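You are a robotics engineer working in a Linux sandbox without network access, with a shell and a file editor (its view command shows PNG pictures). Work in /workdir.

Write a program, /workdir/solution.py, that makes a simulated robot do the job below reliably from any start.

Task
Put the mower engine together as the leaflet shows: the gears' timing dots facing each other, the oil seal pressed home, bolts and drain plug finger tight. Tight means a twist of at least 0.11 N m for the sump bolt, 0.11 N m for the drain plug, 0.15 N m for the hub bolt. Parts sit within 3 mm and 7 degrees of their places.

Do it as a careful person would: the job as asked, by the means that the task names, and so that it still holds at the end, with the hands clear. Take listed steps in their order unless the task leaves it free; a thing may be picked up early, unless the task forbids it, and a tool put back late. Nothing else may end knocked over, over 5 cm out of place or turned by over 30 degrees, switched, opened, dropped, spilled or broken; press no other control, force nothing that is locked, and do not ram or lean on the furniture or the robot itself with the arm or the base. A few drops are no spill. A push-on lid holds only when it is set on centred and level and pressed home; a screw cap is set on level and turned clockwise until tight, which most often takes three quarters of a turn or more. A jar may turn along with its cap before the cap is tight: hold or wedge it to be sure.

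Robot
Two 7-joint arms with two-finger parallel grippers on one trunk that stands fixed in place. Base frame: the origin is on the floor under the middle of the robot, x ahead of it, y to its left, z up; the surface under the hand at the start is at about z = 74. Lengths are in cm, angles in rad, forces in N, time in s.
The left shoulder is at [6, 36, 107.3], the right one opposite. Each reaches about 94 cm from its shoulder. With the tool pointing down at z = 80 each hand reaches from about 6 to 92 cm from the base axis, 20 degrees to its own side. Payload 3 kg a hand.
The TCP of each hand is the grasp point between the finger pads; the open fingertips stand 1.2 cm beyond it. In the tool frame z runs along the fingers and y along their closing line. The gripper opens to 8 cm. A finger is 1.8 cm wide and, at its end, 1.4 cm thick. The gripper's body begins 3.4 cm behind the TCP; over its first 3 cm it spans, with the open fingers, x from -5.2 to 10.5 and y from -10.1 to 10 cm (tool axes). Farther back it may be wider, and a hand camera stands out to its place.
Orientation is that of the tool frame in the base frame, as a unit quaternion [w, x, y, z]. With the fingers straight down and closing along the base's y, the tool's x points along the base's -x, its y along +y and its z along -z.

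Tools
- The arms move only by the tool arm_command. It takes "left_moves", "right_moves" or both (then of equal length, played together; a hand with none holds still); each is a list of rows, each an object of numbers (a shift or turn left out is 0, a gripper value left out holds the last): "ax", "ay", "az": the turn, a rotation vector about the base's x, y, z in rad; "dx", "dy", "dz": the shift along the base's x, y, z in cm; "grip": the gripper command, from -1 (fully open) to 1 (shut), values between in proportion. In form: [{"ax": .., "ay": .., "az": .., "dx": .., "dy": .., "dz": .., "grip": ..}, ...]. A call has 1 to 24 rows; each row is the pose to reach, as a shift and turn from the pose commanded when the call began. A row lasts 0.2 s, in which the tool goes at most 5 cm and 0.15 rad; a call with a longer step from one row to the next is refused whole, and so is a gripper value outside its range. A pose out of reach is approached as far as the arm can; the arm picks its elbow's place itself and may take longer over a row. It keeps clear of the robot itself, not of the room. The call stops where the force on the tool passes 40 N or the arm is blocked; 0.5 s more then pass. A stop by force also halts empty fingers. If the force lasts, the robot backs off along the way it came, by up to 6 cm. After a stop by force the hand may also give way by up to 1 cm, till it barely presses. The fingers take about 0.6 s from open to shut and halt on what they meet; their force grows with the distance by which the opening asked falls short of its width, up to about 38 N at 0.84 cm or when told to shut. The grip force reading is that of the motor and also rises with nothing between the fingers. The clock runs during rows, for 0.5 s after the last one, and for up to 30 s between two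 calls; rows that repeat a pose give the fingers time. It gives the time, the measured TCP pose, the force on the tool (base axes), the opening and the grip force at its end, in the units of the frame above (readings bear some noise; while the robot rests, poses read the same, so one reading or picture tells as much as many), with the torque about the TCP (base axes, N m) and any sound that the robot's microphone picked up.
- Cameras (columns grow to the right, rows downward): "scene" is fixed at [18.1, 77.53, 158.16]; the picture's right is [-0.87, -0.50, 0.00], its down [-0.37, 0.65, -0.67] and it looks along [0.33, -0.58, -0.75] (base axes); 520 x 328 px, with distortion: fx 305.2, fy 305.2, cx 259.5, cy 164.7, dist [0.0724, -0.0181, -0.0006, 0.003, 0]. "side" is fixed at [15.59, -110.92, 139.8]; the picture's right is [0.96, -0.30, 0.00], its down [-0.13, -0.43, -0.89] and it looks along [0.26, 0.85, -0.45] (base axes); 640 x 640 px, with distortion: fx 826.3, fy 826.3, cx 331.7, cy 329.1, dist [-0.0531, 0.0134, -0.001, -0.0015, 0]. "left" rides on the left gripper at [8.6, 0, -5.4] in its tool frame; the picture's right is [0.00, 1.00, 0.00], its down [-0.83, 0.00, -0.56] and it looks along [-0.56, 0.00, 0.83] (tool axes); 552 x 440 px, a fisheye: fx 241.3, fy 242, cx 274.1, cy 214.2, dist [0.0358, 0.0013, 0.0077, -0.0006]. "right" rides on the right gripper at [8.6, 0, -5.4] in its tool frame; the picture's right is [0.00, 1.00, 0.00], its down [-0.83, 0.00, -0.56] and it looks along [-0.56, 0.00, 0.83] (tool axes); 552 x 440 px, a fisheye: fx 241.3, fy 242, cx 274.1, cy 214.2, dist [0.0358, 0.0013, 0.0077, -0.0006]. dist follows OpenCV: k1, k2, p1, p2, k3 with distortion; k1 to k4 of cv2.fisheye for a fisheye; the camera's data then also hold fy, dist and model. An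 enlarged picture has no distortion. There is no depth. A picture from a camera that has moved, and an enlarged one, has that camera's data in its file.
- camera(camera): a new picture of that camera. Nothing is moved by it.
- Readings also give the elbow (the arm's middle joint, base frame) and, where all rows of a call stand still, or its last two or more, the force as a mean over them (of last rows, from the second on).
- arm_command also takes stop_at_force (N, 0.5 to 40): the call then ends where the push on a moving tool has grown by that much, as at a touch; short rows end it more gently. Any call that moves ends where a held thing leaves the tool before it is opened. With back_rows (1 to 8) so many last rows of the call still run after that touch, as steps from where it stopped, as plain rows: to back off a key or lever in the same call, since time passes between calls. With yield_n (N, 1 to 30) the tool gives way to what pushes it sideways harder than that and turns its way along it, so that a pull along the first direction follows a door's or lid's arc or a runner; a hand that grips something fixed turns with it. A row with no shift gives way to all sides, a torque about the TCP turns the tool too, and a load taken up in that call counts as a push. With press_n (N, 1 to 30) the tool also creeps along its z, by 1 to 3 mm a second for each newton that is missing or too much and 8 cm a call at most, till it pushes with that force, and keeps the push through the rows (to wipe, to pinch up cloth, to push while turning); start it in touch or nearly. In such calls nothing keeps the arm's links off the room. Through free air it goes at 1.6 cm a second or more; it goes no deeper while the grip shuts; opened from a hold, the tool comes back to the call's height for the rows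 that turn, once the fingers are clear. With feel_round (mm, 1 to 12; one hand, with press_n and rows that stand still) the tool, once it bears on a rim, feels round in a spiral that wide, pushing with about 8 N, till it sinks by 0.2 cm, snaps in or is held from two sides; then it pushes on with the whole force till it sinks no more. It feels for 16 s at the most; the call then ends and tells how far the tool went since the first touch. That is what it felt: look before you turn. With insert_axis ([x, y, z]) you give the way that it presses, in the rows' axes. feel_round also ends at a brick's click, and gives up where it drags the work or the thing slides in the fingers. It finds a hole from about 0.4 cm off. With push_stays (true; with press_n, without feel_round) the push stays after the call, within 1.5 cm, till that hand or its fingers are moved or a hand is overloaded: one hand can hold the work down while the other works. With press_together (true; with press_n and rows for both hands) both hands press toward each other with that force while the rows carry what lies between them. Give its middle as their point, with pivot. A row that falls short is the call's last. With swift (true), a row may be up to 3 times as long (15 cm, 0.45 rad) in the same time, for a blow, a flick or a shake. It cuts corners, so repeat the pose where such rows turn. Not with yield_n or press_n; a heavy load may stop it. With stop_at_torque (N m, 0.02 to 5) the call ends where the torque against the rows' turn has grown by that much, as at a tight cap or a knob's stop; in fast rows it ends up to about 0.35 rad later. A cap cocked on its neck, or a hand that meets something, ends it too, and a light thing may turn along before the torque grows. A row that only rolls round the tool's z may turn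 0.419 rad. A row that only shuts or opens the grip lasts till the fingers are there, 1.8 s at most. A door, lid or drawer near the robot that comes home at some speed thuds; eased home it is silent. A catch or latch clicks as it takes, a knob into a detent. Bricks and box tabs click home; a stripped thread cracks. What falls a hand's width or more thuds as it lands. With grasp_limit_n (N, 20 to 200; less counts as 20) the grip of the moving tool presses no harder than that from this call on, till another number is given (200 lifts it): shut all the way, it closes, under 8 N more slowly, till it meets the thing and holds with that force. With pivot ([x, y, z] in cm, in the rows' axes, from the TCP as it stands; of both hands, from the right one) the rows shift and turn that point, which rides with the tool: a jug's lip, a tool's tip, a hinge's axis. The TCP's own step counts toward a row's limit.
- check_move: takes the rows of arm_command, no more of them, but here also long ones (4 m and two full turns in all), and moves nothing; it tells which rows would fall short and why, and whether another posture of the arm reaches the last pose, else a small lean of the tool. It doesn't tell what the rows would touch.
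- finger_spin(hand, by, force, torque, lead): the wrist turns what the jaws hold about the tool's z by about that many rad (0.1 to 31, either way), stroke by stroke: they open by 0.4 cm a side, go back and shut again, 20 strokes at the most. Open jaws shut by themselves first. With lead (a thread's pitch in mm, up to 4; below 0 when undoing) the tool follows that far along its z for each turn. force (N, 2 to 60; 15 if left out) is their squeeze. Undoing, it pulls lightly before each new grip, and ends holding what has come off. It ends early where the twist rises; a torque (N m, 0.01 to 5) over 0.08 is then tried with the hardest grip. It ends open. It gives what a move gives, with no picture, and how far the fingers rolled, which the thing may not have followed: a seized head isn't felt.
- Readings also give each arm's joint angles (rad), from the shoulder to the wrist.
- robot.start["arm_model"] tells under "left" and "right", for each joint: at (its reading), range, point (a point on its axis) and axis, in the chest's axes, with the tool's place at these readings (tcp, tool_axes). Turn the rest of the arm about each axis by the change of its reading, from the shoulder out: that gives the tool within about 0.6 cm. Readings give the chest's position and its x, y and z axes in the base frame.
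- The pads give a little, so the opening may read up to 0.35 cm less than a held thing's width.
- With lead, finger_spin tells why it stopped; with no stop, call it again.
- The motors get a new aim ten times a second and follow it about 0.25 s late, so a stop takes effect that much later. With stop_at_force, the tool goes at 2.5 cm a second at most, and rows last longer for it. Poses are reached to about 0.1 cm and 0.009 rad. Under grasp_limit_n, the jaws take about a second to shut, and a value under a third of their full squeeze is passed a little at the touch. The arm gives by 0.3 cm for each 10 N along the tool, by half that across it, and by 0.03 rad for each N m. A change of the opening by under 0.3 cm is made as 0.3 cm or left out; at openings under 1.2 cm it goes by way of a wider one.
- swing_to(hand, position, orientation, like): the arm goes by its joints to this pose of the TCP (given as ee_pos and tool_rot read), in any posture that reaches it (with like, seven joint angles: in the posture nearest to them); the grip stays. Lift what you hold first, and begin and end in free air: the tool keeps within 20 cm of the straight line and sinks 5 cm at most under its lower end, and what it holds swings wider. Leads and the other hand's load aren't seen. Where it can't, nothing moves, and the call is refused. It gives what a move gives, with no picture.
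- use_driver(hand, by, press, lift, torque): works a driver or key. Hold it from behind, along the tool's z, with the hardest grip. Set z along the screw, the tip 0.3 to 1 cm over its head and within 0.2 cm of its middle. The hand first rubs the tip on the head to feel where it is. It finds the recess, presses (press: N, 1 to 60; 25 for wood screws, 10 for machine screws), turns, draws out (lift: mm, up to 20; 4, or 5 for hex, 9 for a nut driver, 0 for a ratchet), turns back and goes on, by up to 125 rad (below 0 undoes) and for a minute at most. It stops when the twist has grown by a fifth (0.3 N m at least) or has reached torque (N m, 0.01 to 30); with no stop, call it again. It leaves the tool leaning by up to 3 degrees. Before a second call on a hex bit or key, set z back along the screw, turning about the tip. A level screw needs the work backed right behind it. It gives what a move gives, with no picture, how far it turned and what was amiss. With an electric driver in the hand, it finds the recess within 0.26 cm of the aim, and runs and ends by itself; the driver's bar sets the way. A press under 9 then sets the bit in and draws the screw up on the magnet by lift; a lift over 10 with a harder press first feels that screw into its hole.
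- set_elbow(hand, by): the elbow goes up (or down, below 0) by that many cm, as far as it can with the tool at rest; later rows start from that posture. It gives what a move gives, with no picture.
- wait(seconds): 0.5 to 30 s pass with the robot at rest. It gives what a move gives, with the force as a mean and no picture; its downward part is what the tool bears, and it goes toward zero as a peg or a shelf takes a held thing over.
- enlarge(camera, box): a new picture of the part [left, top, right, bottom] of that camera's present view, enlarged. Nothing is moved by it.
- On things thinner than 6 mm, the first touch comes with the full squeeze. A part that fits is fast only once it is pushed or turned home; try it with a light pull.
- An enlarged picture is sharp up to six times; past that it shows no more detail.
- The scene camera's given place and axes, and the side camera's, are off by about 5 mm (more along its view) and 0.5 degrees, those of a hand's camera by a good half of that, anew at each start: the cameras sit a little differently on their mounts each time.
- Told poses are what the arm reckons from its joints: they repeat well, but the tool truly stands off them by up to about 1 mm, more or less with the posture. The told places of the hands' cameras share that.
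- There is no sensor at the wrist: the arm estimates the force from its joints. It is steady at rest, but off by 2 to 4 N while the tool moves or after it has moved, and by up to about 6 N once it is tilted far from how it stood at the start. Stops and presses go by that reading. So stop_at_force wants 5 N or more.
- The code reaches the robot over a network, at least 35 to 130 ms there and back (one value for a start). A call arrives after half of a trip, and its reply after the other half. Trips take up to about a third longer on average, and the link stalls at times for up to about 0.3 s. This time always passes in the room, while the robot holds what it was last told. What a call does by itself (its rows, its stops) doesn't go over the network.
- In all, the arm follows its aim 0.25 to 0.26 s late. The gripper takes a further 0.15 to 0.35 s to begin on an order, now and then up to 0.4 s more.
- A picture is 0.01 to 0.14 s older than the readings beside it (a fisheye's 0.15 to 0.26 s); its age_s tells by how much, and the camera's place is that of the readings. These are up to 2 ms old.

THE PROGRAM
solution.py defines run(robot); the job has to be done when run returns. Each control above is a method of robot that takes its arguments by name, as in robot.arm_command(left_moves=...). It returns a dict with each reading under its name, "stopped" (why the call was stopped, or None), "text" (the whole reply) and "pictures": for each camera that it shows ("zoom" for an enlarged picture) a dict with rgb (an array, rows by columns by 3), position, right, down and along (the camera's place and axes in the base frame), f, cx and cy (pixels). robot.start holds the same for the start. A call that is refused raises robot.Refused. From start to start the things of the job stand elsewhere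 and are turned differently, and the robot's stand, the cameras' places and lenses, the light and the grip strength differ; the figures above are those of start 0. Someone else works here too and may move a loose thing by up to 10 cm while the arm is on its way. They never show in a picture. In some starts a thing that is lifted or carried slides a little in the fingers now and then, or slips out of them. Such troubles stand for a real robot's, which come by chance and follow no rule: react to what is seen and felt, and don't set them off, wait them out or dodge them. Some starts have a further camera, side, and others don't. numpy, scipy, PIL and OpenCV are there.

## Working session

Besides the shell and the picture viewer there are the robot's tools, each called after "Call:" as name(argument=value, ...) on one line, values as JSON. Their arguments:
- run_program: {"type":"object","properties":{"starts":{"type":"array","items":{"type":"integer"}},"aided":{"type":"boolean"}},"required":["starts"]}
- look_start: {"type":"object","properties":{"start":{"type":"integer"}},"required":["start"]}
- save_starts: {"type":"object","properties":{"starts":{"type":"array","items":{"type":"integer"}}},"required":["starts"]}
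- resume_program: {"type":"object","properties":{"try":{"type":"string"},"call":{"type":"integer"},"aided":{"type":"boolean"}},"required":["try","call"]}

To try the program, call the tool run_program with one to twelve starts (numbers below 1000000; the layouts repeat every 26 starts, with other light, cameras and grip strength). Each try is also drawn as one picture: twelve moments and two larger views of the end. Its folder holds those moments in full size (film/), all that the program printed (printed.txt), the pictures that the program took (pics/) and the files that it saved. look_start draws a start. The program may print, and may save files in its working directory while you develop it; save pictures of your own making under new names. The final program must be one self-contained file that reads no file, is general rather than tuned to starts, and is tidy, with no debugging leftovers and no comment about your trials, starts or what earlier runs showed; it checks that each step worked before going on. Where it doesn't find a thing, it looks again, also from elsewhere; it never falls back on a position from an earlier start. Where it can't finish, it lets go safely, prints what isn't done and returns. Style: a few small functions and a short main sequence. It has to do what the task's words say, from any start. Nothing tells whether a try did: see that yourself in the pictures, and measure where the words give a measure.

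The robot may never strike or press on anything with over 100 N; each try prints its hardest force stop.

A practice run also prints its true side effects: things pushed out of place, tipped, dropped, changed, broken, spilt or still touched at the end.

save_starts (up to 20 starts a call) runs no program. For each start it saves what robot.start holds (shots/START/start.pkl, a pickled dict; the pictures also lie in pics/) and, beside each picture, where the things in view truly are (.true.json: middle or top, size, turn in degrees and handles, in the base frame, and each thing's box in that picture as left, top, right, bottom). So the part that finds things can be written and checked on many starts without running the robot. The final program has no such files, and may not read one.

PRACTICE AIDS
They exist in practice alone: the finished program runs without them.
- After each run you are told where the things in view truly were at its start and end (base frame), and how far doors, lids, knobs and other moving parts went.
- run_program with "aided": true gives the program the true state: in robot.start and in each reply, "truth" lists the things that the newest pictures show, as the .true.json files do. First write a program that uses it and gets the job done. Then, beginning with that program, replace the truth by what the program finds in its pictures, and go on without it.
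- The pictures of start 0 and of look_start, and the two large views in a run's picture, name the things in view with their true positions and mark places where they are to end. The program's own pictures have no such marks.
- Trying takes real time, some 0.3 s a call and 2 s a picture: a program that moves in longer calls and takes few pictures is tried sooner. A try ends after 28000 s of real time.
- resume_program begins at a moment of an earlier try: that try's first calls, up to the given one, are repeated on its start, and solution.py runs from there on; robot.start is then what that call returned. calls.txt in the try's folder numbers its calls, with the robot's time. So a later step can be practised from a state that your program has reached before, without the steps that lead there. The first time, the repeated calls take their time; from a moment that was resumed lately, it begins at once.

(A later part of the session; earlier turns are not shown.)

```bash
cd /workdir; cat src/f_handling.py src/g_survey.py src/z_main.py
```

```text
# ------------------------------------------------------------------------------------- handling

Dot = collections.namedtuple('Dot', 'place weights contrast')
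DOTS = {'crank gear': Dot((0, 1.75, 1.2), (0, 1, -1), .15), 'camshaft': Dot((0, -3.05, 5.8), (-1, 0, 0), .12)}


def rise(scene, hand):
    gap = scene.level + CRUISE - hand.tool[2, 3]
    if gap > 1:
        lifts = np.minimum([.4, 1, 2, 3.5, 6, *range(9, int(gap) + 8, 4)], gap)
        hand.send(np.outer(lifts[:np.argmax(lifts) + 1], [0, 0, 1, 0, 0, 0]))


def cruise(scene, hand, goal, joints):
    """Swing to a pose high above the bench; in stages, if the arm can't do it at once."""
    arrived = hand.swing(goal, joints)
    if arrived is None:
        postures = np.linspace(hand.reading('joint angles'), joints, 5)[1:]
        tools = hand.arm.forward(postures)[0]
        tools[:, 2, 3], tools[-1] = np.maximum(tools[:, 2, 3], scene.level + CRUISE), goal
        arrived = all(map(hand.swing, tools, hand.arm.solve(tools, postures)[0]))
    if not arrived:
        raise Trouble('the arm did not get there')


def park(scene, hand):
    goal = pose((30, math.copysign(62, hand.arm.shoulder[1]), scene.level + CRUISE + 4)) @ DOWN
    if norm(goal[:3, 3] - hand.tool[:3, 3]) > 3:
        rise(scene, hand)
        cruise(scene, hand, goal, hand.arm.postures(goal[None])[0][0])


def fly(scene, hand, tool, joints):
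    """Bring a hand to cruising height above a pose; the other hand makes room first."""
    rise(scene, hand)
    for other in scene.hands:
        if other is not hand:
            park(scene, other)
    cruise(scene, hand, scene.perch(hand, tool), joints)


def headroom(scene, hand, tool, room):
    """How far above a pose the hand has to be to have that much room all round."""
    skin = hand_skin(round(hand.opening, 1))
    return lift_needed(scene.blocks(), spread(tool[None], skin), skin[:, 3] + room)[0]


def lower(scene, hand, goal, opening=None):
    """Down to a pose: briskly through free air, guarded near things and with a load."""
    brisk = max(scene.level + 11 - goal[2, 3], headroom(scene, hand, goal, 2))
    if not hand.load and hand.tool[2, 3] > goal[2, 3] + brisk + 1:
        hand.move(raised(goal, brisk), stride=4, grip=opening)
    elif opening:
        hand.grip(opening)
    if norm(goal[:3, 3] - hand.tool[:3, 3]) > .15 and hand.creep(goal) > .3:
        raise Trouble('the hand met something on its way down')


def leanings(model, frame, floor):
    """The frame of a lying thing with one end or the other propped up."""
    middle, skin = carry(frame, model.height / 2 * Z), model.skin(.5)
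    frames = np.array([turned(frame, pitch * laid(frame)[:3, 1], middle) for pitch in np.linspace(-.6, .6, 13)])
    return raised(frames, floor - spread(frames, skin)[..., 2].min(1))


def fit_tumbled(thing, views, frame, floor, reach, screens):
    """Refine the frame of a thing that isn't upright; at rest on the floor, if that fits about as well."""
    model, spin, along = thing.model, .08 * (not thing.round), flat(0, 0, floor, heading(frame[:3, 2]))
    centre, tilt = model.height / 2 * Z, min(model.rests, key=lambda tilt: abs(tilt - tilt_of(frame)))
    rest = along @ model.tipped(tilt) @ inv(laid(frame)) @ frame
    rest = shifted(rest, (carry(frame, centre) - carry(rest, centre)) * [1, 1, 0])
    axes, level = laid(frame)[:3, [2, 1, 0]], np.c_[np.eye(3), rest[:3, 2], Y, Z]
    frame, share = refine(model, views, frame, (.2, .2, .15, spin, .05, .05), reach, screens, axes, centre)
    rest, other = refine(model, views, rest, (.2, .2, .02, spin, 0, .05), reach + .1, screens, level, centre)
    return rest if other > share - .06 else frame, max(share, other)


def locate(scene, thing, views, span=1., sweep=None, propped=True):
    """Fit a resting thing to the pictures, within span of its known place; returns the share of edges that fit."""
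    model, screens, floor = thing.model, scene.screens(thing), scene.floor(thing.foot)
    tilted = math.sin(tilt_of(thing.frame)) > .1
    sweep = sweep or min(.3, span / model.radius / 4 * (1 + 2 * tilted))
    angles = np.linspace(-sweep, sweep, max(7, int(sweep / .05))) if tilted or not thing.round else [0]
    frames = [turned(thing.frame, angle * Z, thing.middle) for angle in angles]
    steps, reach = np.linspace(-span, span, 21), max(.12, span / 6)
    starts = [likeliest(model, views, frames, grid(steps, steps, [0]), span / 10, screens, .03 / span)]
    if thing.lying and propped:
        frames = [turned(frame, angle * Z, thing.middle) for frame in leanings(model, starts[0], floor) for angle in (-.08, 0, .08)]
        starts.append(likeliest(model, views, frames, grid(*[np.linspace(-1, 1, 17)] * 2, [0]), .12, screens, .02))
    fits = []
    for handicap, frame in zip((0, .04), starts):
        if thing.kind in THREADED:
            frame = likeliest(model, views, thing.rolls(frame), grid(*[steps[9:12]] * 2, [0]), span / 10, screens)
        frame, share = (refine(model, views, frame, (.2, .2, .05, 0, 0, .08 * (not thing.round)), reach, screens)
                        if thing.upright else fit_tumbled(thing, views, frame, floor, reach, screens))
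        fits.append((share - handicap, laid(frame) if thing.lying else frame))
    share, frame = max(fits, key=lambda fit: fit[0])
    thing.frame = frame if share > .35 else thing.frame
    return share


def shows(scene, thing, view):
    """The share of a thing's edges that a picture has where they are expected; None if the thing is hidden."""
    points, normals = view.model_edges(thing.model, thing.frame, scene.screens(thing))
    if len(points) > 20:
        return view.match(view.pixels(points), normals, max(2., .1 * view.scale(thing.place)))[1].mean()
    return None


def read_dot(scene, thing, views):
    """Turn a gear's frame by whole teeth to where its timing dot shows; returns whether it shows."""
    dot = DOTS[thing.kind]
    frames = thing.frame @ spins(next(prism.count for prism in thing.model.prisms if isinstance(prism, Gear)))
    points, contrast, weight = spread(frames, dot.place + grid(*[(-.07, .07)] * 2, [0])), 0, 1e-9
    for view in views:
        seen = view.sees(points.mean(1) + .1 * Z, scene.screens()) * view.scale(thing.place)
        tone = np.log(view.sample(view.pixels(points)).mean(1)) @ dot.weights
        contrast, weight = contrast + seen * (tone - np.maximum(np.roll(tone, 2), np.roll(tone, -2))), weight + seen
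    contrast = contrast / weight + np.zeros(len(frames))
    second, best = np.argsort(contrast)[-2:]
    clear = contrast[best] > max(dot.contrast, 1.6 * contrast[second])
    thing.frame = frames[best * clear]
    return clear


def route(scene, hand, goal, joints, berth):
    """Tool poses and postures on the way to a goal, which keep a berth from the engine's middle while they can."""
    postures = np.linspace(hand.reading('joint angles'), hand.arm.solve(goal[None], joints[None])[0][0], 200)
    middle = carry(scene.bench, ENGINE_MIDDLE)[:2]
    places = hand.arm.forward(postures)[0][:, :2, 3] - middle
    places = np.r_[places[:1], unit(places) * np.maximum(norm(places, axis=1, keepdims=True), berth), places[-1:]] + middle
    line = np.c_[places, np.r_[postures[:1], postures, postures[-1:]]]
    lengths = np.r_[0, np.cumsum(abs(np.diff(line, axis=0) / (8, 8, *[.5] * 7)).max(1) + 1e-6)]
    shares = np.linspace(0, 1, 1 + math.ceil(lengths[-1]))
    line = np.array([np.interp(shares * lengths[-1], lengths, column) for column in line.T]).T
    tools = hand.arm.forward(line[:, 2:])[0]
    tools[:, :3, 3] = np.c_[line[:, :2], np.interp(shares, (0, 1), (hand.aim[2, 3], goal[2, 3]))]
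    tools[0], tools[-1] = hand.aim, goal
    return tools, hand.arm.solve(tools, line[:, 2:])[0]


def skim(scene, hand, tools, postures, margin):
    """The same way, as low as the things under it allow; gives the postures' strain too."""
    passed = np.array([part_way(*ends, share) for ends in itertools.pairwise(tools) for share in np.linspace(0, 1, 7)])
    balls = hand.arm.balls(np.linspace(postures[:-1], postures[1:], 7, axis=1).reshape(-1, 7))
    points = np.r_[hand_skin(round(hand.opening, 1))[:, :3], carry(inv(hand.grasp), hand.load.model.skin(.8))]
    blocks, sunk = [box(-200, 200, -200, 200, 0, scene.level + 1.5), *scene.blocks()], passed[:, 2, 3] - scene.level
    lifts = np.maximum(lift_needed(blocks, spread(raised(passed, -sunk), points), np.full(len(points), margin)),
                       lift_needed(blocks, balls - sunk[:, None, None] * Z, FOREARM[:, 2] + 1))
    heights = scene.level + lifts.reshape(-1, 7).max(1)
    tools = raised(tools, np.maximum(np.r_[heights, tools[-1, 2, 3]], np.r_[tools[0, 2, 3], heights]) - tools[:, 2, 3])
    return tools, *hand.arm.solve(tools, postures)


def waypoints(scene, hand, frame, joints, tries):
    """A way for the held thing to above a frame: low and round the engine at first, higher and straighter on later tries."""
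    central, margin = norm((frame - scene.bench)[:2, 3]) < 1, 1.8 + hand.load.model.radius / 6 + 2.2 * tries
    for berth in (15, 11, 0)[2 if central else tries:]:
        tools, postures, strain = skim(scene, hand, *route(scene, hand, frame @ hand.grasp, joints, berth), margin)
        strain += crowding([hand.arm.other_shoulder], hand.arm.balls(postures), FOREARM[:, 2])
        if strain.max() < 2 + 2 * strain[[0, -1]].max() < np.inf and abs(np.diff(postures, axis=0)).max() < .8:
            break
    return tools, postures


def ferry(scene, hand, frame, joints):
    """Carry the held thing to above a frame; where it doesn't get on, go back a little and try another way."""
    for tries in range(3):
        hand.creep(waypoints(scene, hand, frame, joints, tries)[0][0], 30)
        if hand.load.model.radius > 5 or tries:
            regard(scene, hand)
        for tool, posture in zip(*waypoints(scene, hand, frame, joints, tries)):
            before = hand.aim
            if not close(tool, before, .2, .02) and not hand.glide(tool, posture):
                hand.creep(before, 20)
                break
        else:
            return
    raise Trouble(f'the {hand.load.kind} met something on its way')


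def regard(scene, hand):
    """Look at the held thing, and note how it sits in the fingers."""
    thing, grasp = hand.load, hand.grasp
    thing.frame, model = hand.tool @ inv(grasp), thing.model
    view, screens, centre = hand.look(thing.corners(.8)), scene.screens(), grasp[:3, 3]
    views = [view.reddened() if thing.kind == 'gasket' else view]
    side, up = hand.tool[:3, 1], thing.frame[:3, 2]
    axes, spin = np.c_[unit(np.cross(side, up)), side, up], .06 * (not thing.round)

    def fitted(frame, tilt, handicap):
        slack = (.15, .06, .1, .4 * tilt, tilt, spin)
        frame, share = refine(model, views, frame, slack, .15 + model.radius * tilt, screens, axes, centre)
        return share - handicap, frame

    shifts = grid(np.linspace(-.3, .3, 7), np.linspace(-.15, .15, 5), (-.1, 0, .1)) @ axes.T
    near = likeliest(model, views, thing.rolls(thing.frame), shifts, .1, screens, .2)
    fits = [fitted(near, 0, 0), fitted(near, .06, .06)]
    if max(fit[0] for fit in fits) < .7 or model.height > 3 * model.radius:
        turns = grid([0], np.linspace(-.6, .6, 17), np.linspace(-.18, .18, 9) if model.radius > 5 else [0]) @ axes.T
        frames = [turned(frame, vector, hand.tool[:3, 3]) for vector in turns for frame in thing.rolls(thing.frame)]
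        shifts = grid(np.linspace(-.6, .6, 9), [0], np.linspace(-1.2, .3, 11)) @ axes.T
        fits.append(fitted(likeliest(model, views, frames, shifts, .15 + model.radius / 50, screens), .06, .07))
    share, frame = max(fits, key=lambda fit: fit[0])
    thing.frame = frame
    if share < .35:
        raise Trouble(f'the {thing.kind} is not seen in the hand')
    hand.grasp = inv(thing.frame) @ hand.tool


def sight_case(scene, hand, near):
    """How far from its known place this hand sees the engine round a point, and the pictures."""
    views = [hand.look(), hand.look(near + 4 * grid((-1, 1), (-1, 1), (0,)))]
    target = next((thing for thing in scene.things if thing.kind == 'cover' and thing.seated), scene.case)
    screens = scene.screens(target) + ([(hand.load.model, hand.load.frame)] if hand.load else [])
    shifts = grid(*[np.linspace(-.4, .4, 11)] * 2, (-.12, 0, .12))
    frame = likeliest(target.model, views, [target.frame], shifts, .08, screens, .1)
    frame, share = refine(target.model, views, frame, (.1, .1, .06, 0, 0, 0), .12, screens)
    return (frame[:3, 3] - target.place) * (share > .3), views


# --------------------------------------------------------------------------------------- survey

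def station(scene, hands, eye, points, tilts=(0, 15), height=CRUISE):
    """Bring a camera to about above eye, facing the points; returns the hand that got there most easily."""
    options, blocks = [], scene.blocks()
    for hand in hands:
        ways = grid(tilts, range(0, 360, 30), (0, 7, 14))
        back = unit(hand.arm.shoulder[:2] + (45, 0) - eye[:2])
        tools = np.array([pose(axes=turn(rad(yaw) * Z) @ turn(rad(tilt) * Y)) @ DOWN for tilt, yaw, _ in ways])
        tools[:, :2, 3] = eye[:2] + ways[:, 2:] * back - (tools @ hand.camera)[:, :2, 3]
        tools[:, 2, 3] = scene.level + height
        framed = np.array([hand.framed(hand.view_from(tool).pixels(points)).mean() for tool in tools])
        costs = hand_crowding(blocks, raised(tools, -3), 8, 10 * (1 - framed) + ways[:, 2] / 4)
        costs, joints = scene.reach(hand, tools, costs, blocks)
        costs += .3 * abs(joints - hand.reading('joint angles')).max(1)
        k = costs.argmin()
        options.append((costs[k] + .8 * (abs(hand.tool[1, 3]) > 55), hand, tools[k], joints[k]))
    cost, hand, tool, joints = min(options, key=lambda option: option[0])
    if cost == np.inf:
        raise Trouble('no hand can look there')
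    fly(scene, hand, tool, joints)
    if height < CRUISE or hand.opening < 7.5:
        hand.move(tool, grip=8)
    return hand


def vantage(scene, hands, eye, points, *ways):
    return station(scene, hands, eye, points, *ways).look(points)


def peek(scene, thing, shun=None):
    """Station a hand for a slanting view of a thing, from a side where little hides it and far from shun."""
    eyes, points = ring(thing.middle + 26 * Z, 13), thing.corners(0)[::3] + .1 * Z
    hidden = [np.any([model.hides(carry(inv(frame), points), carry(inv(frame), eye))
                      for model, frame in scene.screens(thing)], 0).mean() for eye in eyes]
    costs = 10 * np.array(hidden) + norm(eyes[:, :2] - (45, 0), axis=1) / 20 + scene.whim(len(eyes)) / 2
    costs += 0 if shun is None else np.maximum(0, 20 - norm((eyes - shun)[:, :2], axis=1)) / 2
    return station(scene, scene.hands, eyes[costs.argmin()], thing.corners(2.5), (0, 15, -15), 27)


def ring(middle, radius):
    return middle + radius * spins(12)[:, :3, 0]


def spot_case(views):
    """The bench frame, roughly: the crankcase stands on the largest patch of yellow."""
    xs, ys = np.arange(20, 100, .5), np.arange(-55, 55, .5)
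    spots, yellow = grid(xs, ys, [BENCH_LEVEL]), 0
    for view in views:
        red, green, blue = view.sample(view.pixels(spots).reshape(len(xs), -1, 2)).reshape(-1, 3).T
        yellow += (green - blue > np.maximum(.27 * green, 2.5 * abs(red - green))) & view.sees(spots)
    mass = cv2.GaussianBlur(cv2.blur(np.minimum(yellow, 1).astype('f4').reshape(len(xs), -1), (44, 39)), (0, 0), 6)
    frames = [flat(*spots[mass.argmax()], yaw) @ flat(*-PLATE.middle) for yaw in np.linspace(-.3, .3, 11)]
    frame = likeliest(CASE, views, frames, grid(*[np.linspace(-9, 9, 55)] * 2, (-1, 0, 1)), .33, pull=.005)
    return refine(CASE, views, frame, (.5, .5, .5, 0, 0, .03), .5)


def find_case(scene):
    views = [hand.look() for hand in scene.hands]
    for y in (0, -25, 25, None):
        frame, share = spot_case(views)
        if share > .45:
            return frame
        if y is not None:
            views = [station(scene, scene.hands, np.array([45, y]), ring(np.array([55, y, BENCH_LEVEL]), 20)).look()]
    raise Trouble('the engine is not in sight')


def fit_mount(views, bench):
    """The bench frame from pictures of the crankcase from several sides; corrects the views' mount."""
    shifts, rows, seen = grid(*[np.linspace(-1.8, 1.8, 25)] * 2, np.linspace(-1.5, 1.5, 5)), [.3 * np.eye(6)[3:]], [0 * Z]
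    for view in views:
        frame = likeliest(CASE, [view], [bench], shifts, .2, pull=.01)
        frame, share = refine(CASE, [view], frame, (.3, .3, .5, 0, 0, .02), .3)
        rows.append(3 * share ** 2 * np.c_[np.eye(3), -view.told[:3, :3]])
        seen.append(3 * share ** 2 * (frame - bench)[:3, 3])
    shift, mount = np.linalg.lstsq(np.concatenate(rows), np.concatenate(seen))[0].reshape(2, 3)
    for view in views:
        view.set_mount(view.mount + np.r_[mount, 0, 0, 0])
    frame, share = refine(CASE, views, shifted(bench, shift), (.5, .5, .5, 0, 0, .02, .3, .3, .5, .008, .008, .008), .3)
    if share < .5:
        raise Trouble('the engine does not show clearly')
    return frame


def pad_offset(view, tool, opening):
    """How far from their true place the camera sees the dark faces of the finger pads."""
    pads = Model([box(side * (opening / 2 + .066), side * (opening / 2 + 1.005), -.5, 1, 0, .75, seen='top')
                  for side in (-1, 1)], .05)
    frame = tool @ pose(axes=np.c_[Y, Z, X])
    near = likeliest(pads, [view], [frame], grid(*[np.linspace(-.4, .4, 17)] * 3), .05, pull=.1)
    seen, share = refine(pads, [view], near, (.2, .2, .2), .12)
    return (seen - frame)[:3, 3] * (share > .6)


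def calibrate(scene):
    """Correct the cameras' mounts by the crankcase and the fingers; gives the bench frame and the pictures."""
    frames, pictures, middle = [], [], carry(scene.bench, ENGINE_MIDDLE)
    for hand in scene.hands:
        views = [vantage(scene, [hand], middle + aside, ring(middle, 11), [tilt], 27)
                 for aside, tilt in (((-17, 0, 0), -10), ((0, 13, 0), 0), ((-2, 0, 0), 35), ((0, -13, 0), 0))]
        frame, whole = fit_mount(views, scene.bench), hand.look()
        for _ in range(5):
            offset = pad_offset(View(whole.lens, views[0].mount), hand.tool, hand.opening)
            views[0].mount[:3] -= offset @ whole.told[:3, :3]
            frame = refine(CASE, views, frame, (.2, .2, .2, 0, 0, .005, 0, 0, 0, .005, .005, .005), .2)[0]
        hand.mount = views[0].mount
        frames.append(frame)
        pictures += views
    return flat(*np.mean(frames, 0)[:3, 3], heading(np.mean(frames, 0)[:3, 0])), pictures


def overview(scene):
    """Pictures of the whole work area; after setbacks from other places, and close round the engine too."""
    spots = [(x, y, 0) for y, xs in ((-33, (-4, 16)), (-8, (16, -4)), (16, (-4, 16)), (41, (16, -4))) for x in xs]
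    eyes = np.array(spots) * (1.6, 1.2, 0) - (7.6, 0, 0) + np.clip(3 * (scene.whim((8, 3)) - scene.whim((8, 3))), -7, 7)
    ways = [(eye, ring(spot, 20), (0, 15), CRUISE) for eye, spot in zip(carry(scene.bench, eyes), carry(scene.bench, spots))]
    if scene.setbacks:
        middle = carry(scene.bench, ENGINE_MIDDLE)
        ways[4:4] = [(eye, ring(middle - 4 * Z, 12), (0, 15), 27) for eye in ring(middle, 10)[scene.setbacks % 3::3]]
    views = []
    for way in ways:
        with contextlib.suppress(Trouble):
            views.append(vantage(scene, scene.hands, *way))
    return views


# ----------------------------------------------------------------------------------------- main

def set_up(scene):
    """Find the engine, correct the cameras by it and find the parts."""
    scene.place_engine(find_case(scene))
    bench, views = calibrate(scene)
    scene.place_engine(bench)
    take_stock(scene, views)


def assemble(scene, kind):
    scene.task = kind
    while scene.seats(kind):
        persist(install, scene, kind)
    for seat in FITS[kind].seats if kind in THREADED or kind == 'seal' else ():
        thing = min((thing for thing in scene.things if thing.kind == kind),
                    key=lambda thing: norm(thing.place - carry(scene.bench, seat)))
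        persist(tighten if kind in THREADED else press_seal, scene, thing)
    for dowel in [thing for thing in scene.things if thing.kind == 'dowel' and kind == 'sump bolt']:
        with contextlib.suppress(Trouble):
            reseat_dowel(scene, dowel)


def run(robot):
    readings = dict(robot.start)
    scene, to_do = Scene([Hand(robot, name, readings) for name in ('left', 'right')]), list(FITS)
    try:
        persist(set_up, scene)
        while to_do:
            assemble(scene, to_do[0])
            to_do.pop(0)
        print('Done: the engine is together.')
    except Trouble as trouble:
        print(f'Not done: {", ".join(to_do)} ({trouble}).')
    with contextlib.suppress(Trouble):
        withdraw(scene)
```

```bash
cd /workdir; cat src/d_arms.py src/b_models.py
```

```text
# ----------------------------------------------------------------------------------------- arms

DOWN = pose(axes=np.diag([-1., 1., -1.]))
CAMERA_PLACE = (8.6, 0, -5.4)
FOREARM = np.array([(0, 2, 6), (0, -8, 5.7), (.18, -8.5, 4.7), (.34, -8, 4.7), (.5, -4, 5.5), (.62, 0, 6)])


class Trouble(Exception):
    """A step went wrong; the text says how."""


class Refusal(Trouble):
    """The robot did not take a call."""


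class Arm:
    """The kinematics of one arm, for many postures at once."""

    def __init__(self, start, name):
        model, chest = start['arm_model'][name], pose(start['chest position'], np.array(start['chest axes']).T)
        self.zero, self.range = np.array(model['at']), np.array(model['range'])
        self.points, self.axes = carry(chest, model['point']), unit(np.array(model['axis']) @ chest[:3, :3].T)
        self.tool = chest @ pose(model['tcp'], np.array(model['tool_axes']).T)
        self.shoulder = self.points[0]
        self.other_shoulder = disc(23, 0, 200, at=self.shoulder[:2] * (1, -1))

    def forward(self, joints):
        frames = np.tile(np.eye(4), (len(joints), 1, 1))
        points, axes = np.zeros((2, len(joints), 7, 3))
        for k in range(7):
            axes[:, k] = frames[:, :3, :3] @ self.axes[k]
            points[:, k] = frames[:, :3, :3] @ self.points[k] + frames[:, :3, 3]
            frames[:, :3, 3] -= points[:, k]
            frames[:, :3] = turn(axes[:, k] * (joints[:, k] - self.zero[k])[:, None]) @ frames[:, :3]
            frames[:, :3, 3] += points[:, k]
        return frames @ self.tool, points, axes

    def solve(self, goals, joints, rounds=30):
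        """Postures for the goals from the given ones, and their strain (inf where none is found)."""
        low, high = (self.range + [.1, -.1]).T
        for step in range(rounds + 1):
            tools, points, axes = self.forward(joints)
            error = np.c_[(goals[:, :3, 3] - tools[:, :3, 3]) / 30,
                          Rotation.from_matrix(goals[:, :3, :3] @ tools[:, :3, :3].mT).as_rotvec()]
            pinch = np.maximum(0, low + .4 - joints) - np.maximum(0, joints - high + .4)
            if step == rounds:
                strain = 4 * (pinch ** 2).sum(1) + .3 * joints[:, 2] ** 2 + .1 * joints[:, 4] ** 2
                return joints, np.where((norm(error, axis=1) < .004) & (joints[:, 3] > .35), strain, np.inf)
            rates = np.concatenate([np.cross(axes, tools[:, None, :3, 3] - points) / 30, axes], 2).mT
            ease = (pinch - joints * [0, 0, .15, 0, .05, 0, 0]) * (step < rounds - 8)
            rest = error - (rates @ ease[..., None])[..., 0]
            change = ease + (rates.mT @ np.linalg.solve(rates @ rates.mT + 1e-3 * np.eye(6), rest[..., None]))[..., 0]
            joints = np.clip(joints + change / np.maximum(1, 2.5 * abs(change).max(1, keepdims=True)), low, high)

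    def postures(self, goals):
        """The easiest posture for each goal, and its strain."""
        seeds = np.tile([0, .3, 0, 1.7, 0, 1.2, 0], (3, len(goals), 1))
        seeds[..., 0] = np.arctan2(*(goals[:, 1::-1, 3] - self.shoulder[1::-1]).T) * self.axes[0, 2]
        seeds[..., 6] = np.array([-2.7, -.8, 1.1])[:, None]
        joints, strain = self.solve(np.tile(goals, (3, 1, 1)), seeds.reshape(-1, 7))
        best = strain.reshape(3, -1).argmin(0) * len(goals) + np.arange(len(goals))
        return joints[best], strain[best]

    def balls(self, joints):
        """Centres of the balls that fill the FOREARM: each lies a share of the way to the elbow, and to one side."""
        _, points, axes = self.forward(joints)
        elbow, wrist, across = points[:, 3], points[:, 4], axes[:, 5]
        return np.stack([wrist + share * (elbow - wrist) + side * across for share, side, _ in FOREARM], 1)


class Hand:
    """One arm with its gripper and camera."""

    def __init__(self, robot, name, readings):
        self.robot, self.name, self.readings = robot, name, readings
        self.arm, self.mount = Arm(robot.start, name), np.zeros(6)
        self.lens = {key: value for key, value in robot.start['pictures'][name].items() if key != 'rgb'}
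        self.size = np.array(robot.start['pictures'][name]['rgb'].shape[1::-1])
        self.offset, told = np.zeros(3), View(self.lens, self.mount).told
        self.offset = told[:3, 3] - carry(self.tool, CAMERA_PLACE)
        self.camera, self.aim = inv(self.tool) @ told, self.tool
        self.load = self.grasp = self.origin = None
        self.snaps = 0

    def call(self, control, **arguments):
        try:
            reply = getattr(self.robot, control)(**arguments)
        except self.robot.Refused as refusal:
            raise Refusal(f'{control} was refused: {refusal}') from refusal
        self.readings.update(reply)
        self.snaps += 'snap' in reply['text'].partition('heard')[2]
        if self.load and 'left the tool' in str(reply.get('stopped')):
            self.aim, self.origin = self.tool, None
            raise Trouble(f'the {self.load.kind} slipped out')
        return reply

    def reading(self, name):
        return np.array(self.readings[f'{self.name}_{name}'])

    @property
    def tool(self):
        """The tool's pose, as the camera's told place has it."""
        axes = Rotation.from_quat(np.roll(self.reading('tool_rot'), -1)).as_matrix()
        return pose(self.reading('ee_pos') + self.offset, axes)

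    @property
    def opening(self):
        return float(self.reading('opening'))

    def note_aim(self, aim, reply):
        """Keep track of the commanded pose; after a stop it is the measured one."""
        self.aim = aim if close(aim, self.tool, .3, .03) and not reply['stopped'] else self.tool
        return not reply['stopped']

    def send(self, steps, grip=None, **options):
        """Play rows of shift and turn; returns whether nothing stopped them."""
        rows = [dict(zip(('dx', 'dy', 'dz', 'ax', 'ay', 'az'), map(float, step))) for step in steps]
        if grip is not None:
            for row, opening in zip(rows, np.broadcast_to(grip, len(rows))):
                row['grip'] = float(np.clip(1 - opening / 4, -1, 1))
        reply = self.call('arm_command', **{self.name + '_moves': rows}, **options)
        aim = shifted(turned(self.aim, steps[-1][3:], self.aim[:3, 3]), steps[-1][:3])
        return self.note_aim(self.tool if 'press_n' in options else aim, reply)

    def grip(self, opening, **options):
        self.send(np.zeros((2, 6)), opening, **options)

    def move(self, goal, guard=None, stride=3., **options):
        """Go straight to a pose; a guard stops at that force. Returns whether nothing stopped it."""
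        way = np.r_[goal[:3, 3] - self.aim[:3, 3], rotation_between(self.aim, goal)]
        count = math.ceil(max(norm(way[:3]) / stride, norm(way[3:]) / (.05 if guard else .12), 1))
        if guard:
            options['stop_at_force'] = guard
        for done in range(0, count, 22):
            shares = np.minimum(np.arange(1, min(22, count - done) + 3), min(22, count - done)) / count
            if not self.send(shares[:, None] * way, **options):
                return False
        return True

    def creep(self, goal, guard=10., stride=1.):
        """A guarded move that goes on as long as it gains ground. Returns the distance still to go."""
        left = math.inf
        for _ in range(6):
            free = self.move(goal, guard, stride)
            before, left = left, norm(goal[:3, 3] - self.tool[:3, 3])
            if free or left < .05 or left > before - .08:
                break
        return left

    def press(self, force, rows=12):
        """Push straight down, giving way to the sides; the push stays on afterwards."""
        self.send(np.zeros((rows, 6)), press_n=force, yield_n=2, insert_axis=[0, 0, -1])

    def stroke(self, start, opening, angle, **options):
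        """Let go, roll back to the start pose, grip and roll clockwise; returns the angle that it got round."""
        back = rotation_between(self.aim, start) @ self.aim[:3, 2]
        roll, rest = np.r_[0, 0, 0, self.aim[:3, 2]], np.r_[(start - self.aim)[:3, 3], rotation_between(self.aim, start)]
        rows = [0 * roll, *np.outer(np.linspace(0, back, math.ceil(abs(back) / .41) + 1)[1:], roll), rest, rest]
        if not self.send(rows, [opening] * (len(rows) - 1) + [0], grasp_limit_n=200):
            raise Trouble('the hand met something as it turned')
        rows = np.outer(np.linspace(0, angle, math.ceil(angle / .41) + 1)[1:], np.r_[0, 0, 0, self.aim[:3, 2]])
        self.send(rows, **options)
        return rotation_between(start, self.aim) @ start[:3, 2]

    def twist(self, opening, back):
        """Roll back open, grip, roll a little clockwise, hold and let go; returns the torque that the thing withstood."""
        angles = np.r_[0, -back, -back, -back, .07 - back, [.14 - back] * 3]
        self.send(np.outer(angles, np.r_[0, 0, 0, self.aim[:3, 2]]), [opening] * 3 + [0] * 5)
        held = self.reading('ft_torque')
        self.grip(opening)
        return (self.reading('ft_torque') - held) @ self.aim[:3, 2]

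    def swing(self, goal, joints):
        """Go to a pose by the joints; returns whether nothing stopped it, or None where the arm finds no way."""
        turn_to = np.roll(Rotation.from_matrix(goal[:3, :3]).as_quat(), 1)
        with contextlib.suppress(Refusal):
            return self.note_aim(goal, self.call('swing_to', hand=self.name, position=(goal[:3, 3] - self.offset).tolist(),
                                                 orientation=turn_to.tolist(), like=joints.tolist()))

    def glide(self, goal, joints):
        """A guarded move that ends in a swing if the arm can't go straight; returns whether it got there."""
        return self.move(goal, 16) and (close(goal, self.tool, .6, .06) or self.swing(goal, joints))

    def view_from(self, tool):
        """What the camera would see from a pose of the tool; it has no picture."""
        camera = tool @ self.camera
        axes = dict(zip(('right', 'down', 'along', 'position'), camera[:3].T))
        return View({**self.lens, **axes}, self.mount, [(Model(HAND_BODY + fingers(self.opening)), tool)])

    def framed(self, pixels):
        """Which pixels lie in the part of the picture that the hand leaves free."""
        return (pixels > 10).all(-1) & (pixels < (self.size[0] - 10, self.lens['cy'] + 70)).all(-1)

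    def look(self, points=None):
        """An enlarged picture that takes in the points, or else the whole picture."""
        aim = self.view_from(self.tool)
        if points is None:
            picture = self.call('camera', camera=self.name)['pictures'][self.name]
        else:
            pixels = np.clip(aim.pixels(points), 20, (self.size[0] - 20, self.lens['cy'] + 135))
            half = np.clip(np.ptp(pixels, axis=0).max() / 2, 46, 170)
            middle = np.clip((pixels.min(0) + pixels.max(0)) / 2, half, self.size - half)
            frame = np.r_[middle - half, middle + half].astype(int).tolist()
            picture = self.call('enlarge', camera=self.name, box=frame)['pictures']['zoom']
        drift = picture['position'] - carry(self.tool, CAMERA_PLACE)
        self.offset, self.aim = self.offset + drift, shifted(self.aim, drift / 2)
        return View(picture, self.mount, self.view_from(self.tool).screens)


# --------------------------------------------------------------------------------------- models
# The bench frame has its origin on the bench top under the crankshaft; the cylinder points along x.

BOLT_HOLES = [(-8.03, -4.90), (4.50, 8.965), (4.29, -4.81), (-6.30, 7.866)]
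DOWEL_HOLES = [(-1.924, -6.307), (-.872, 11.05)]
CAM, GOVERNOR, STRAINER, DRAIN = (0, 5.4), (-5.01, 4.04), (-5.39, -2.40), (-2.98, 5.79)
ENGINE_MIDDLE = (-1, 2, 8)


def wall(grown=0.):
    return [(*at, radius + grown) for at, radius in
            (((0, 0), 5.79), (CAM, 5.08), (GOVERNOR, 3.18), (STRAINER, 2.98))]


def ears(holes, radius, high, bore):
    return [disc(radius, 0, high, bore, at, seen='top') for at in holes]


PLATE = box(-10.18, 8.37, -8.38, 12.77, 0, .6, seen='')
CRANK = [disc(1.25, 7, 13.9, seen='side'), disc(1.1, 13.9, 18., seen='side'), disc(.96, 18., 18.15, .61, seen='top')]
CASE = Model([Prism(wall(), 0, 8, .78, seen='top'), *ears(BOLT_HOLES, .985, 8, .435), *ears(DOWEL_HOLES, .985, 8, .53),
              *CRANK, PLATE, disc(4, 0, 6.25, seen=''), disc(1.5, 0, 7, seen=''),
              disc(1.44, 0, 7.22, 1.17, STRAINER, seen='top'), disc(.8, 0, 7, at=GOVERNOR, seen=''),
              disc(.35, 7, 10, at=GOVERNOR, seen='side'),
              box(5.6, 8.5, -3, 3, 0, 7, seen=''), box(8.3, 12.15, -3.9, 3.9, 0, 7.6, seen=''),
              *(disc(.55, 0, 1.1, at=(x, y), seen='') for x in (-9.48, 7.67) for y in (-7.68, 12.07))], .25)
RACKS = Model([box(-7.7, -4.2, -39.2, -19.4, 0, 4.75), box(-15.2, -11.7, -35.4, -27.3, 0, 1.35),
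               box(-1.15, 2.2, -16.15, -12.45, 0, 3.), box(7, 10.6, 29.4, 33, 0, 2.1),
               box(4.8, 5.9, -36.8, -16.8, 0, 1.2), box(11.1, 12.2, -36.8, -16.8, 0, 1.2),
               box(5.9, 11.1, -27.6, -26, 0, .4), disc(1.7, 0, 1.4, at=(-13.5, -21.3)),
               disc(1.2, 0, 2.2, at=(-13.5, -21.3))], .4)


def flange_bolt(tip, radius, length, flange, head, top):
    return Model([disc(tip, 0, .24, seen='bottom'), disc(radius, .24, length, seen='side bottom'),
                  disc(flange, length, length + .18, seen='top bottom'),
                  hexagon(head, length + .18, top, seen='top')], .08)


MODELS = {
    'crank gear': Model([Gear(18, rad(10), [(1.577, .164), (1.8, .134), (1.98, .06)], 0, 1.2),
                         disc(1.554, 1.2, 2.19, 1.267, seen='top side')]),
    'camshaft': Model([disc(.55, 0, .15, seen=''), disc(.7, .15, 1.6, seen='bottom'), disc(1.3, 1.6, 4.7, seen=''),
                       Gear(36, rad(5), [(3.33, .174), (3.6, .132), (3.767, .048)], 4.7, 5.8),
                       disc(.72, 5.8, 7.85, seen='top side'), disc(.525, 7.85, 8, seen='top')], .1),
    'strainer': Model([disc(.92, 0, .08, seen=''), disc(1, .08, 2.92), disc(.92, 2.92, 3, seen='top')], .1),
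    'governor gear': Model([Gear(16, 0, [(1.377, .152), (1.6, .119), (1.773, .057)], 0, 1.17),
                            disc(.796, 1.17, 2.05, .374)], .1),
    'washer': Model([disc(1.9, 0, .3, 1.28)]),
    'spool': Model([disc(1, 0, .23), disc(.65, .23, 1.31), disc(.55, 1.31, 1.41, seen='top')], .1),
    'dowel': Model([disc(.35, 0, .15, seen=''), disc(.5, .15, 2.25), disc(.35, 2.25, 2.4, seen='top')], .08),
    'gasket': Model([Prism(wall(.04), 0, .12, .87, seen='top'), *ears(BOLT_HOLES, 1.02, .12, .43),
                     *ears(DOWEL_HOLES, 1.02, .12, .5)], .25),
    'cover': Model([Prism(wall(-.4), 0, 2.96, seen='top'), Prism(wall(), 0, 1.06, seen=''),
                    *ears(BOLT_HOLES, .985, 2.96, .453), *ears(DOWEL_HOLES, .985, 1.06, .537),
                    disc(2.18, 2.96, 5.28, 1.77, seen='top side'), disc(1.9, 2.96, 4.65, 1.27, seen='top'),
                    disc(1.08, 2.96, 3.46, .65, DRAIN, seen='top')], .2),
    'sump bolt': flange_bolt(.26, .385, 4.2, .84, 1.25, 5.19),
    'drain plug': Model([disc(.6, 0, 1.2, seen='side bottom'), disc(1.14, 1.2, 1.37, seen='top bottom'),
                         hexagon(1.68, 1.37, 2.15, seen='top')], .1),
    'seal': Model([disc(1.69, 0, .76, 1.275)]),
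    'pulley': Model([disc(2.4, 0, .15, 1.125, seen='bottom'), disc(1.6, .15, 1.65, 1.125, seen=''),
                     disc(2.4, 1.65, 1.8, 1.125, seen='top')]),
    'hub': Model([disc(1.6, 0, 2.45, 1.125, seen='bottom side'), disc(2.6, 2.45, 3.12, .53),
                  disc(2.52, 3.12, 3.2, .62, seen='top')]),
    'hub bolt': flange_bolt(.33, .47, 2.38, 1.1, 1.62, 3.38),
}

HAND_BODY = [box(-2.1, 2.1, -10.1, 10.1, -5, -3.4), box(-2.6, 2.6, -10.1, 10.1, -7, -5),
             box(-3.15, 3.15, -10.1, 10.1, -10.5, -7), box(-5.25, -2, -1.7, 1.7, -8.2, -4.4)]
HAND_REAR = [box(8.3, 10.9, -1.3, 1.3, -6, -4.8), box(7.5, 10.9, -1.3, 1.3, -8.4, -6), box(3, 7.5, -.8, .8, -9.8, -7.),
             disc(4.4, -16, -10.5), box(-3, 3, -8.5, -2, -14.5, -10.7)]
BODY_SKIN = Model(HAND_BODY + HAND_REAR).skin(.9)


def fingers(opening):
    steps = ((0, 1.4, -.6, 1.2), (.3, 2.1, -1.5, -.6), (.8, 2.7, -3.4, -1.5))
    return [box(-.9, .9, side * (opening / 2 + inner), side * (opening / 2 + outer), low, high)
            for side in (-1, 1) for inner, outer, low, high in steps]
```

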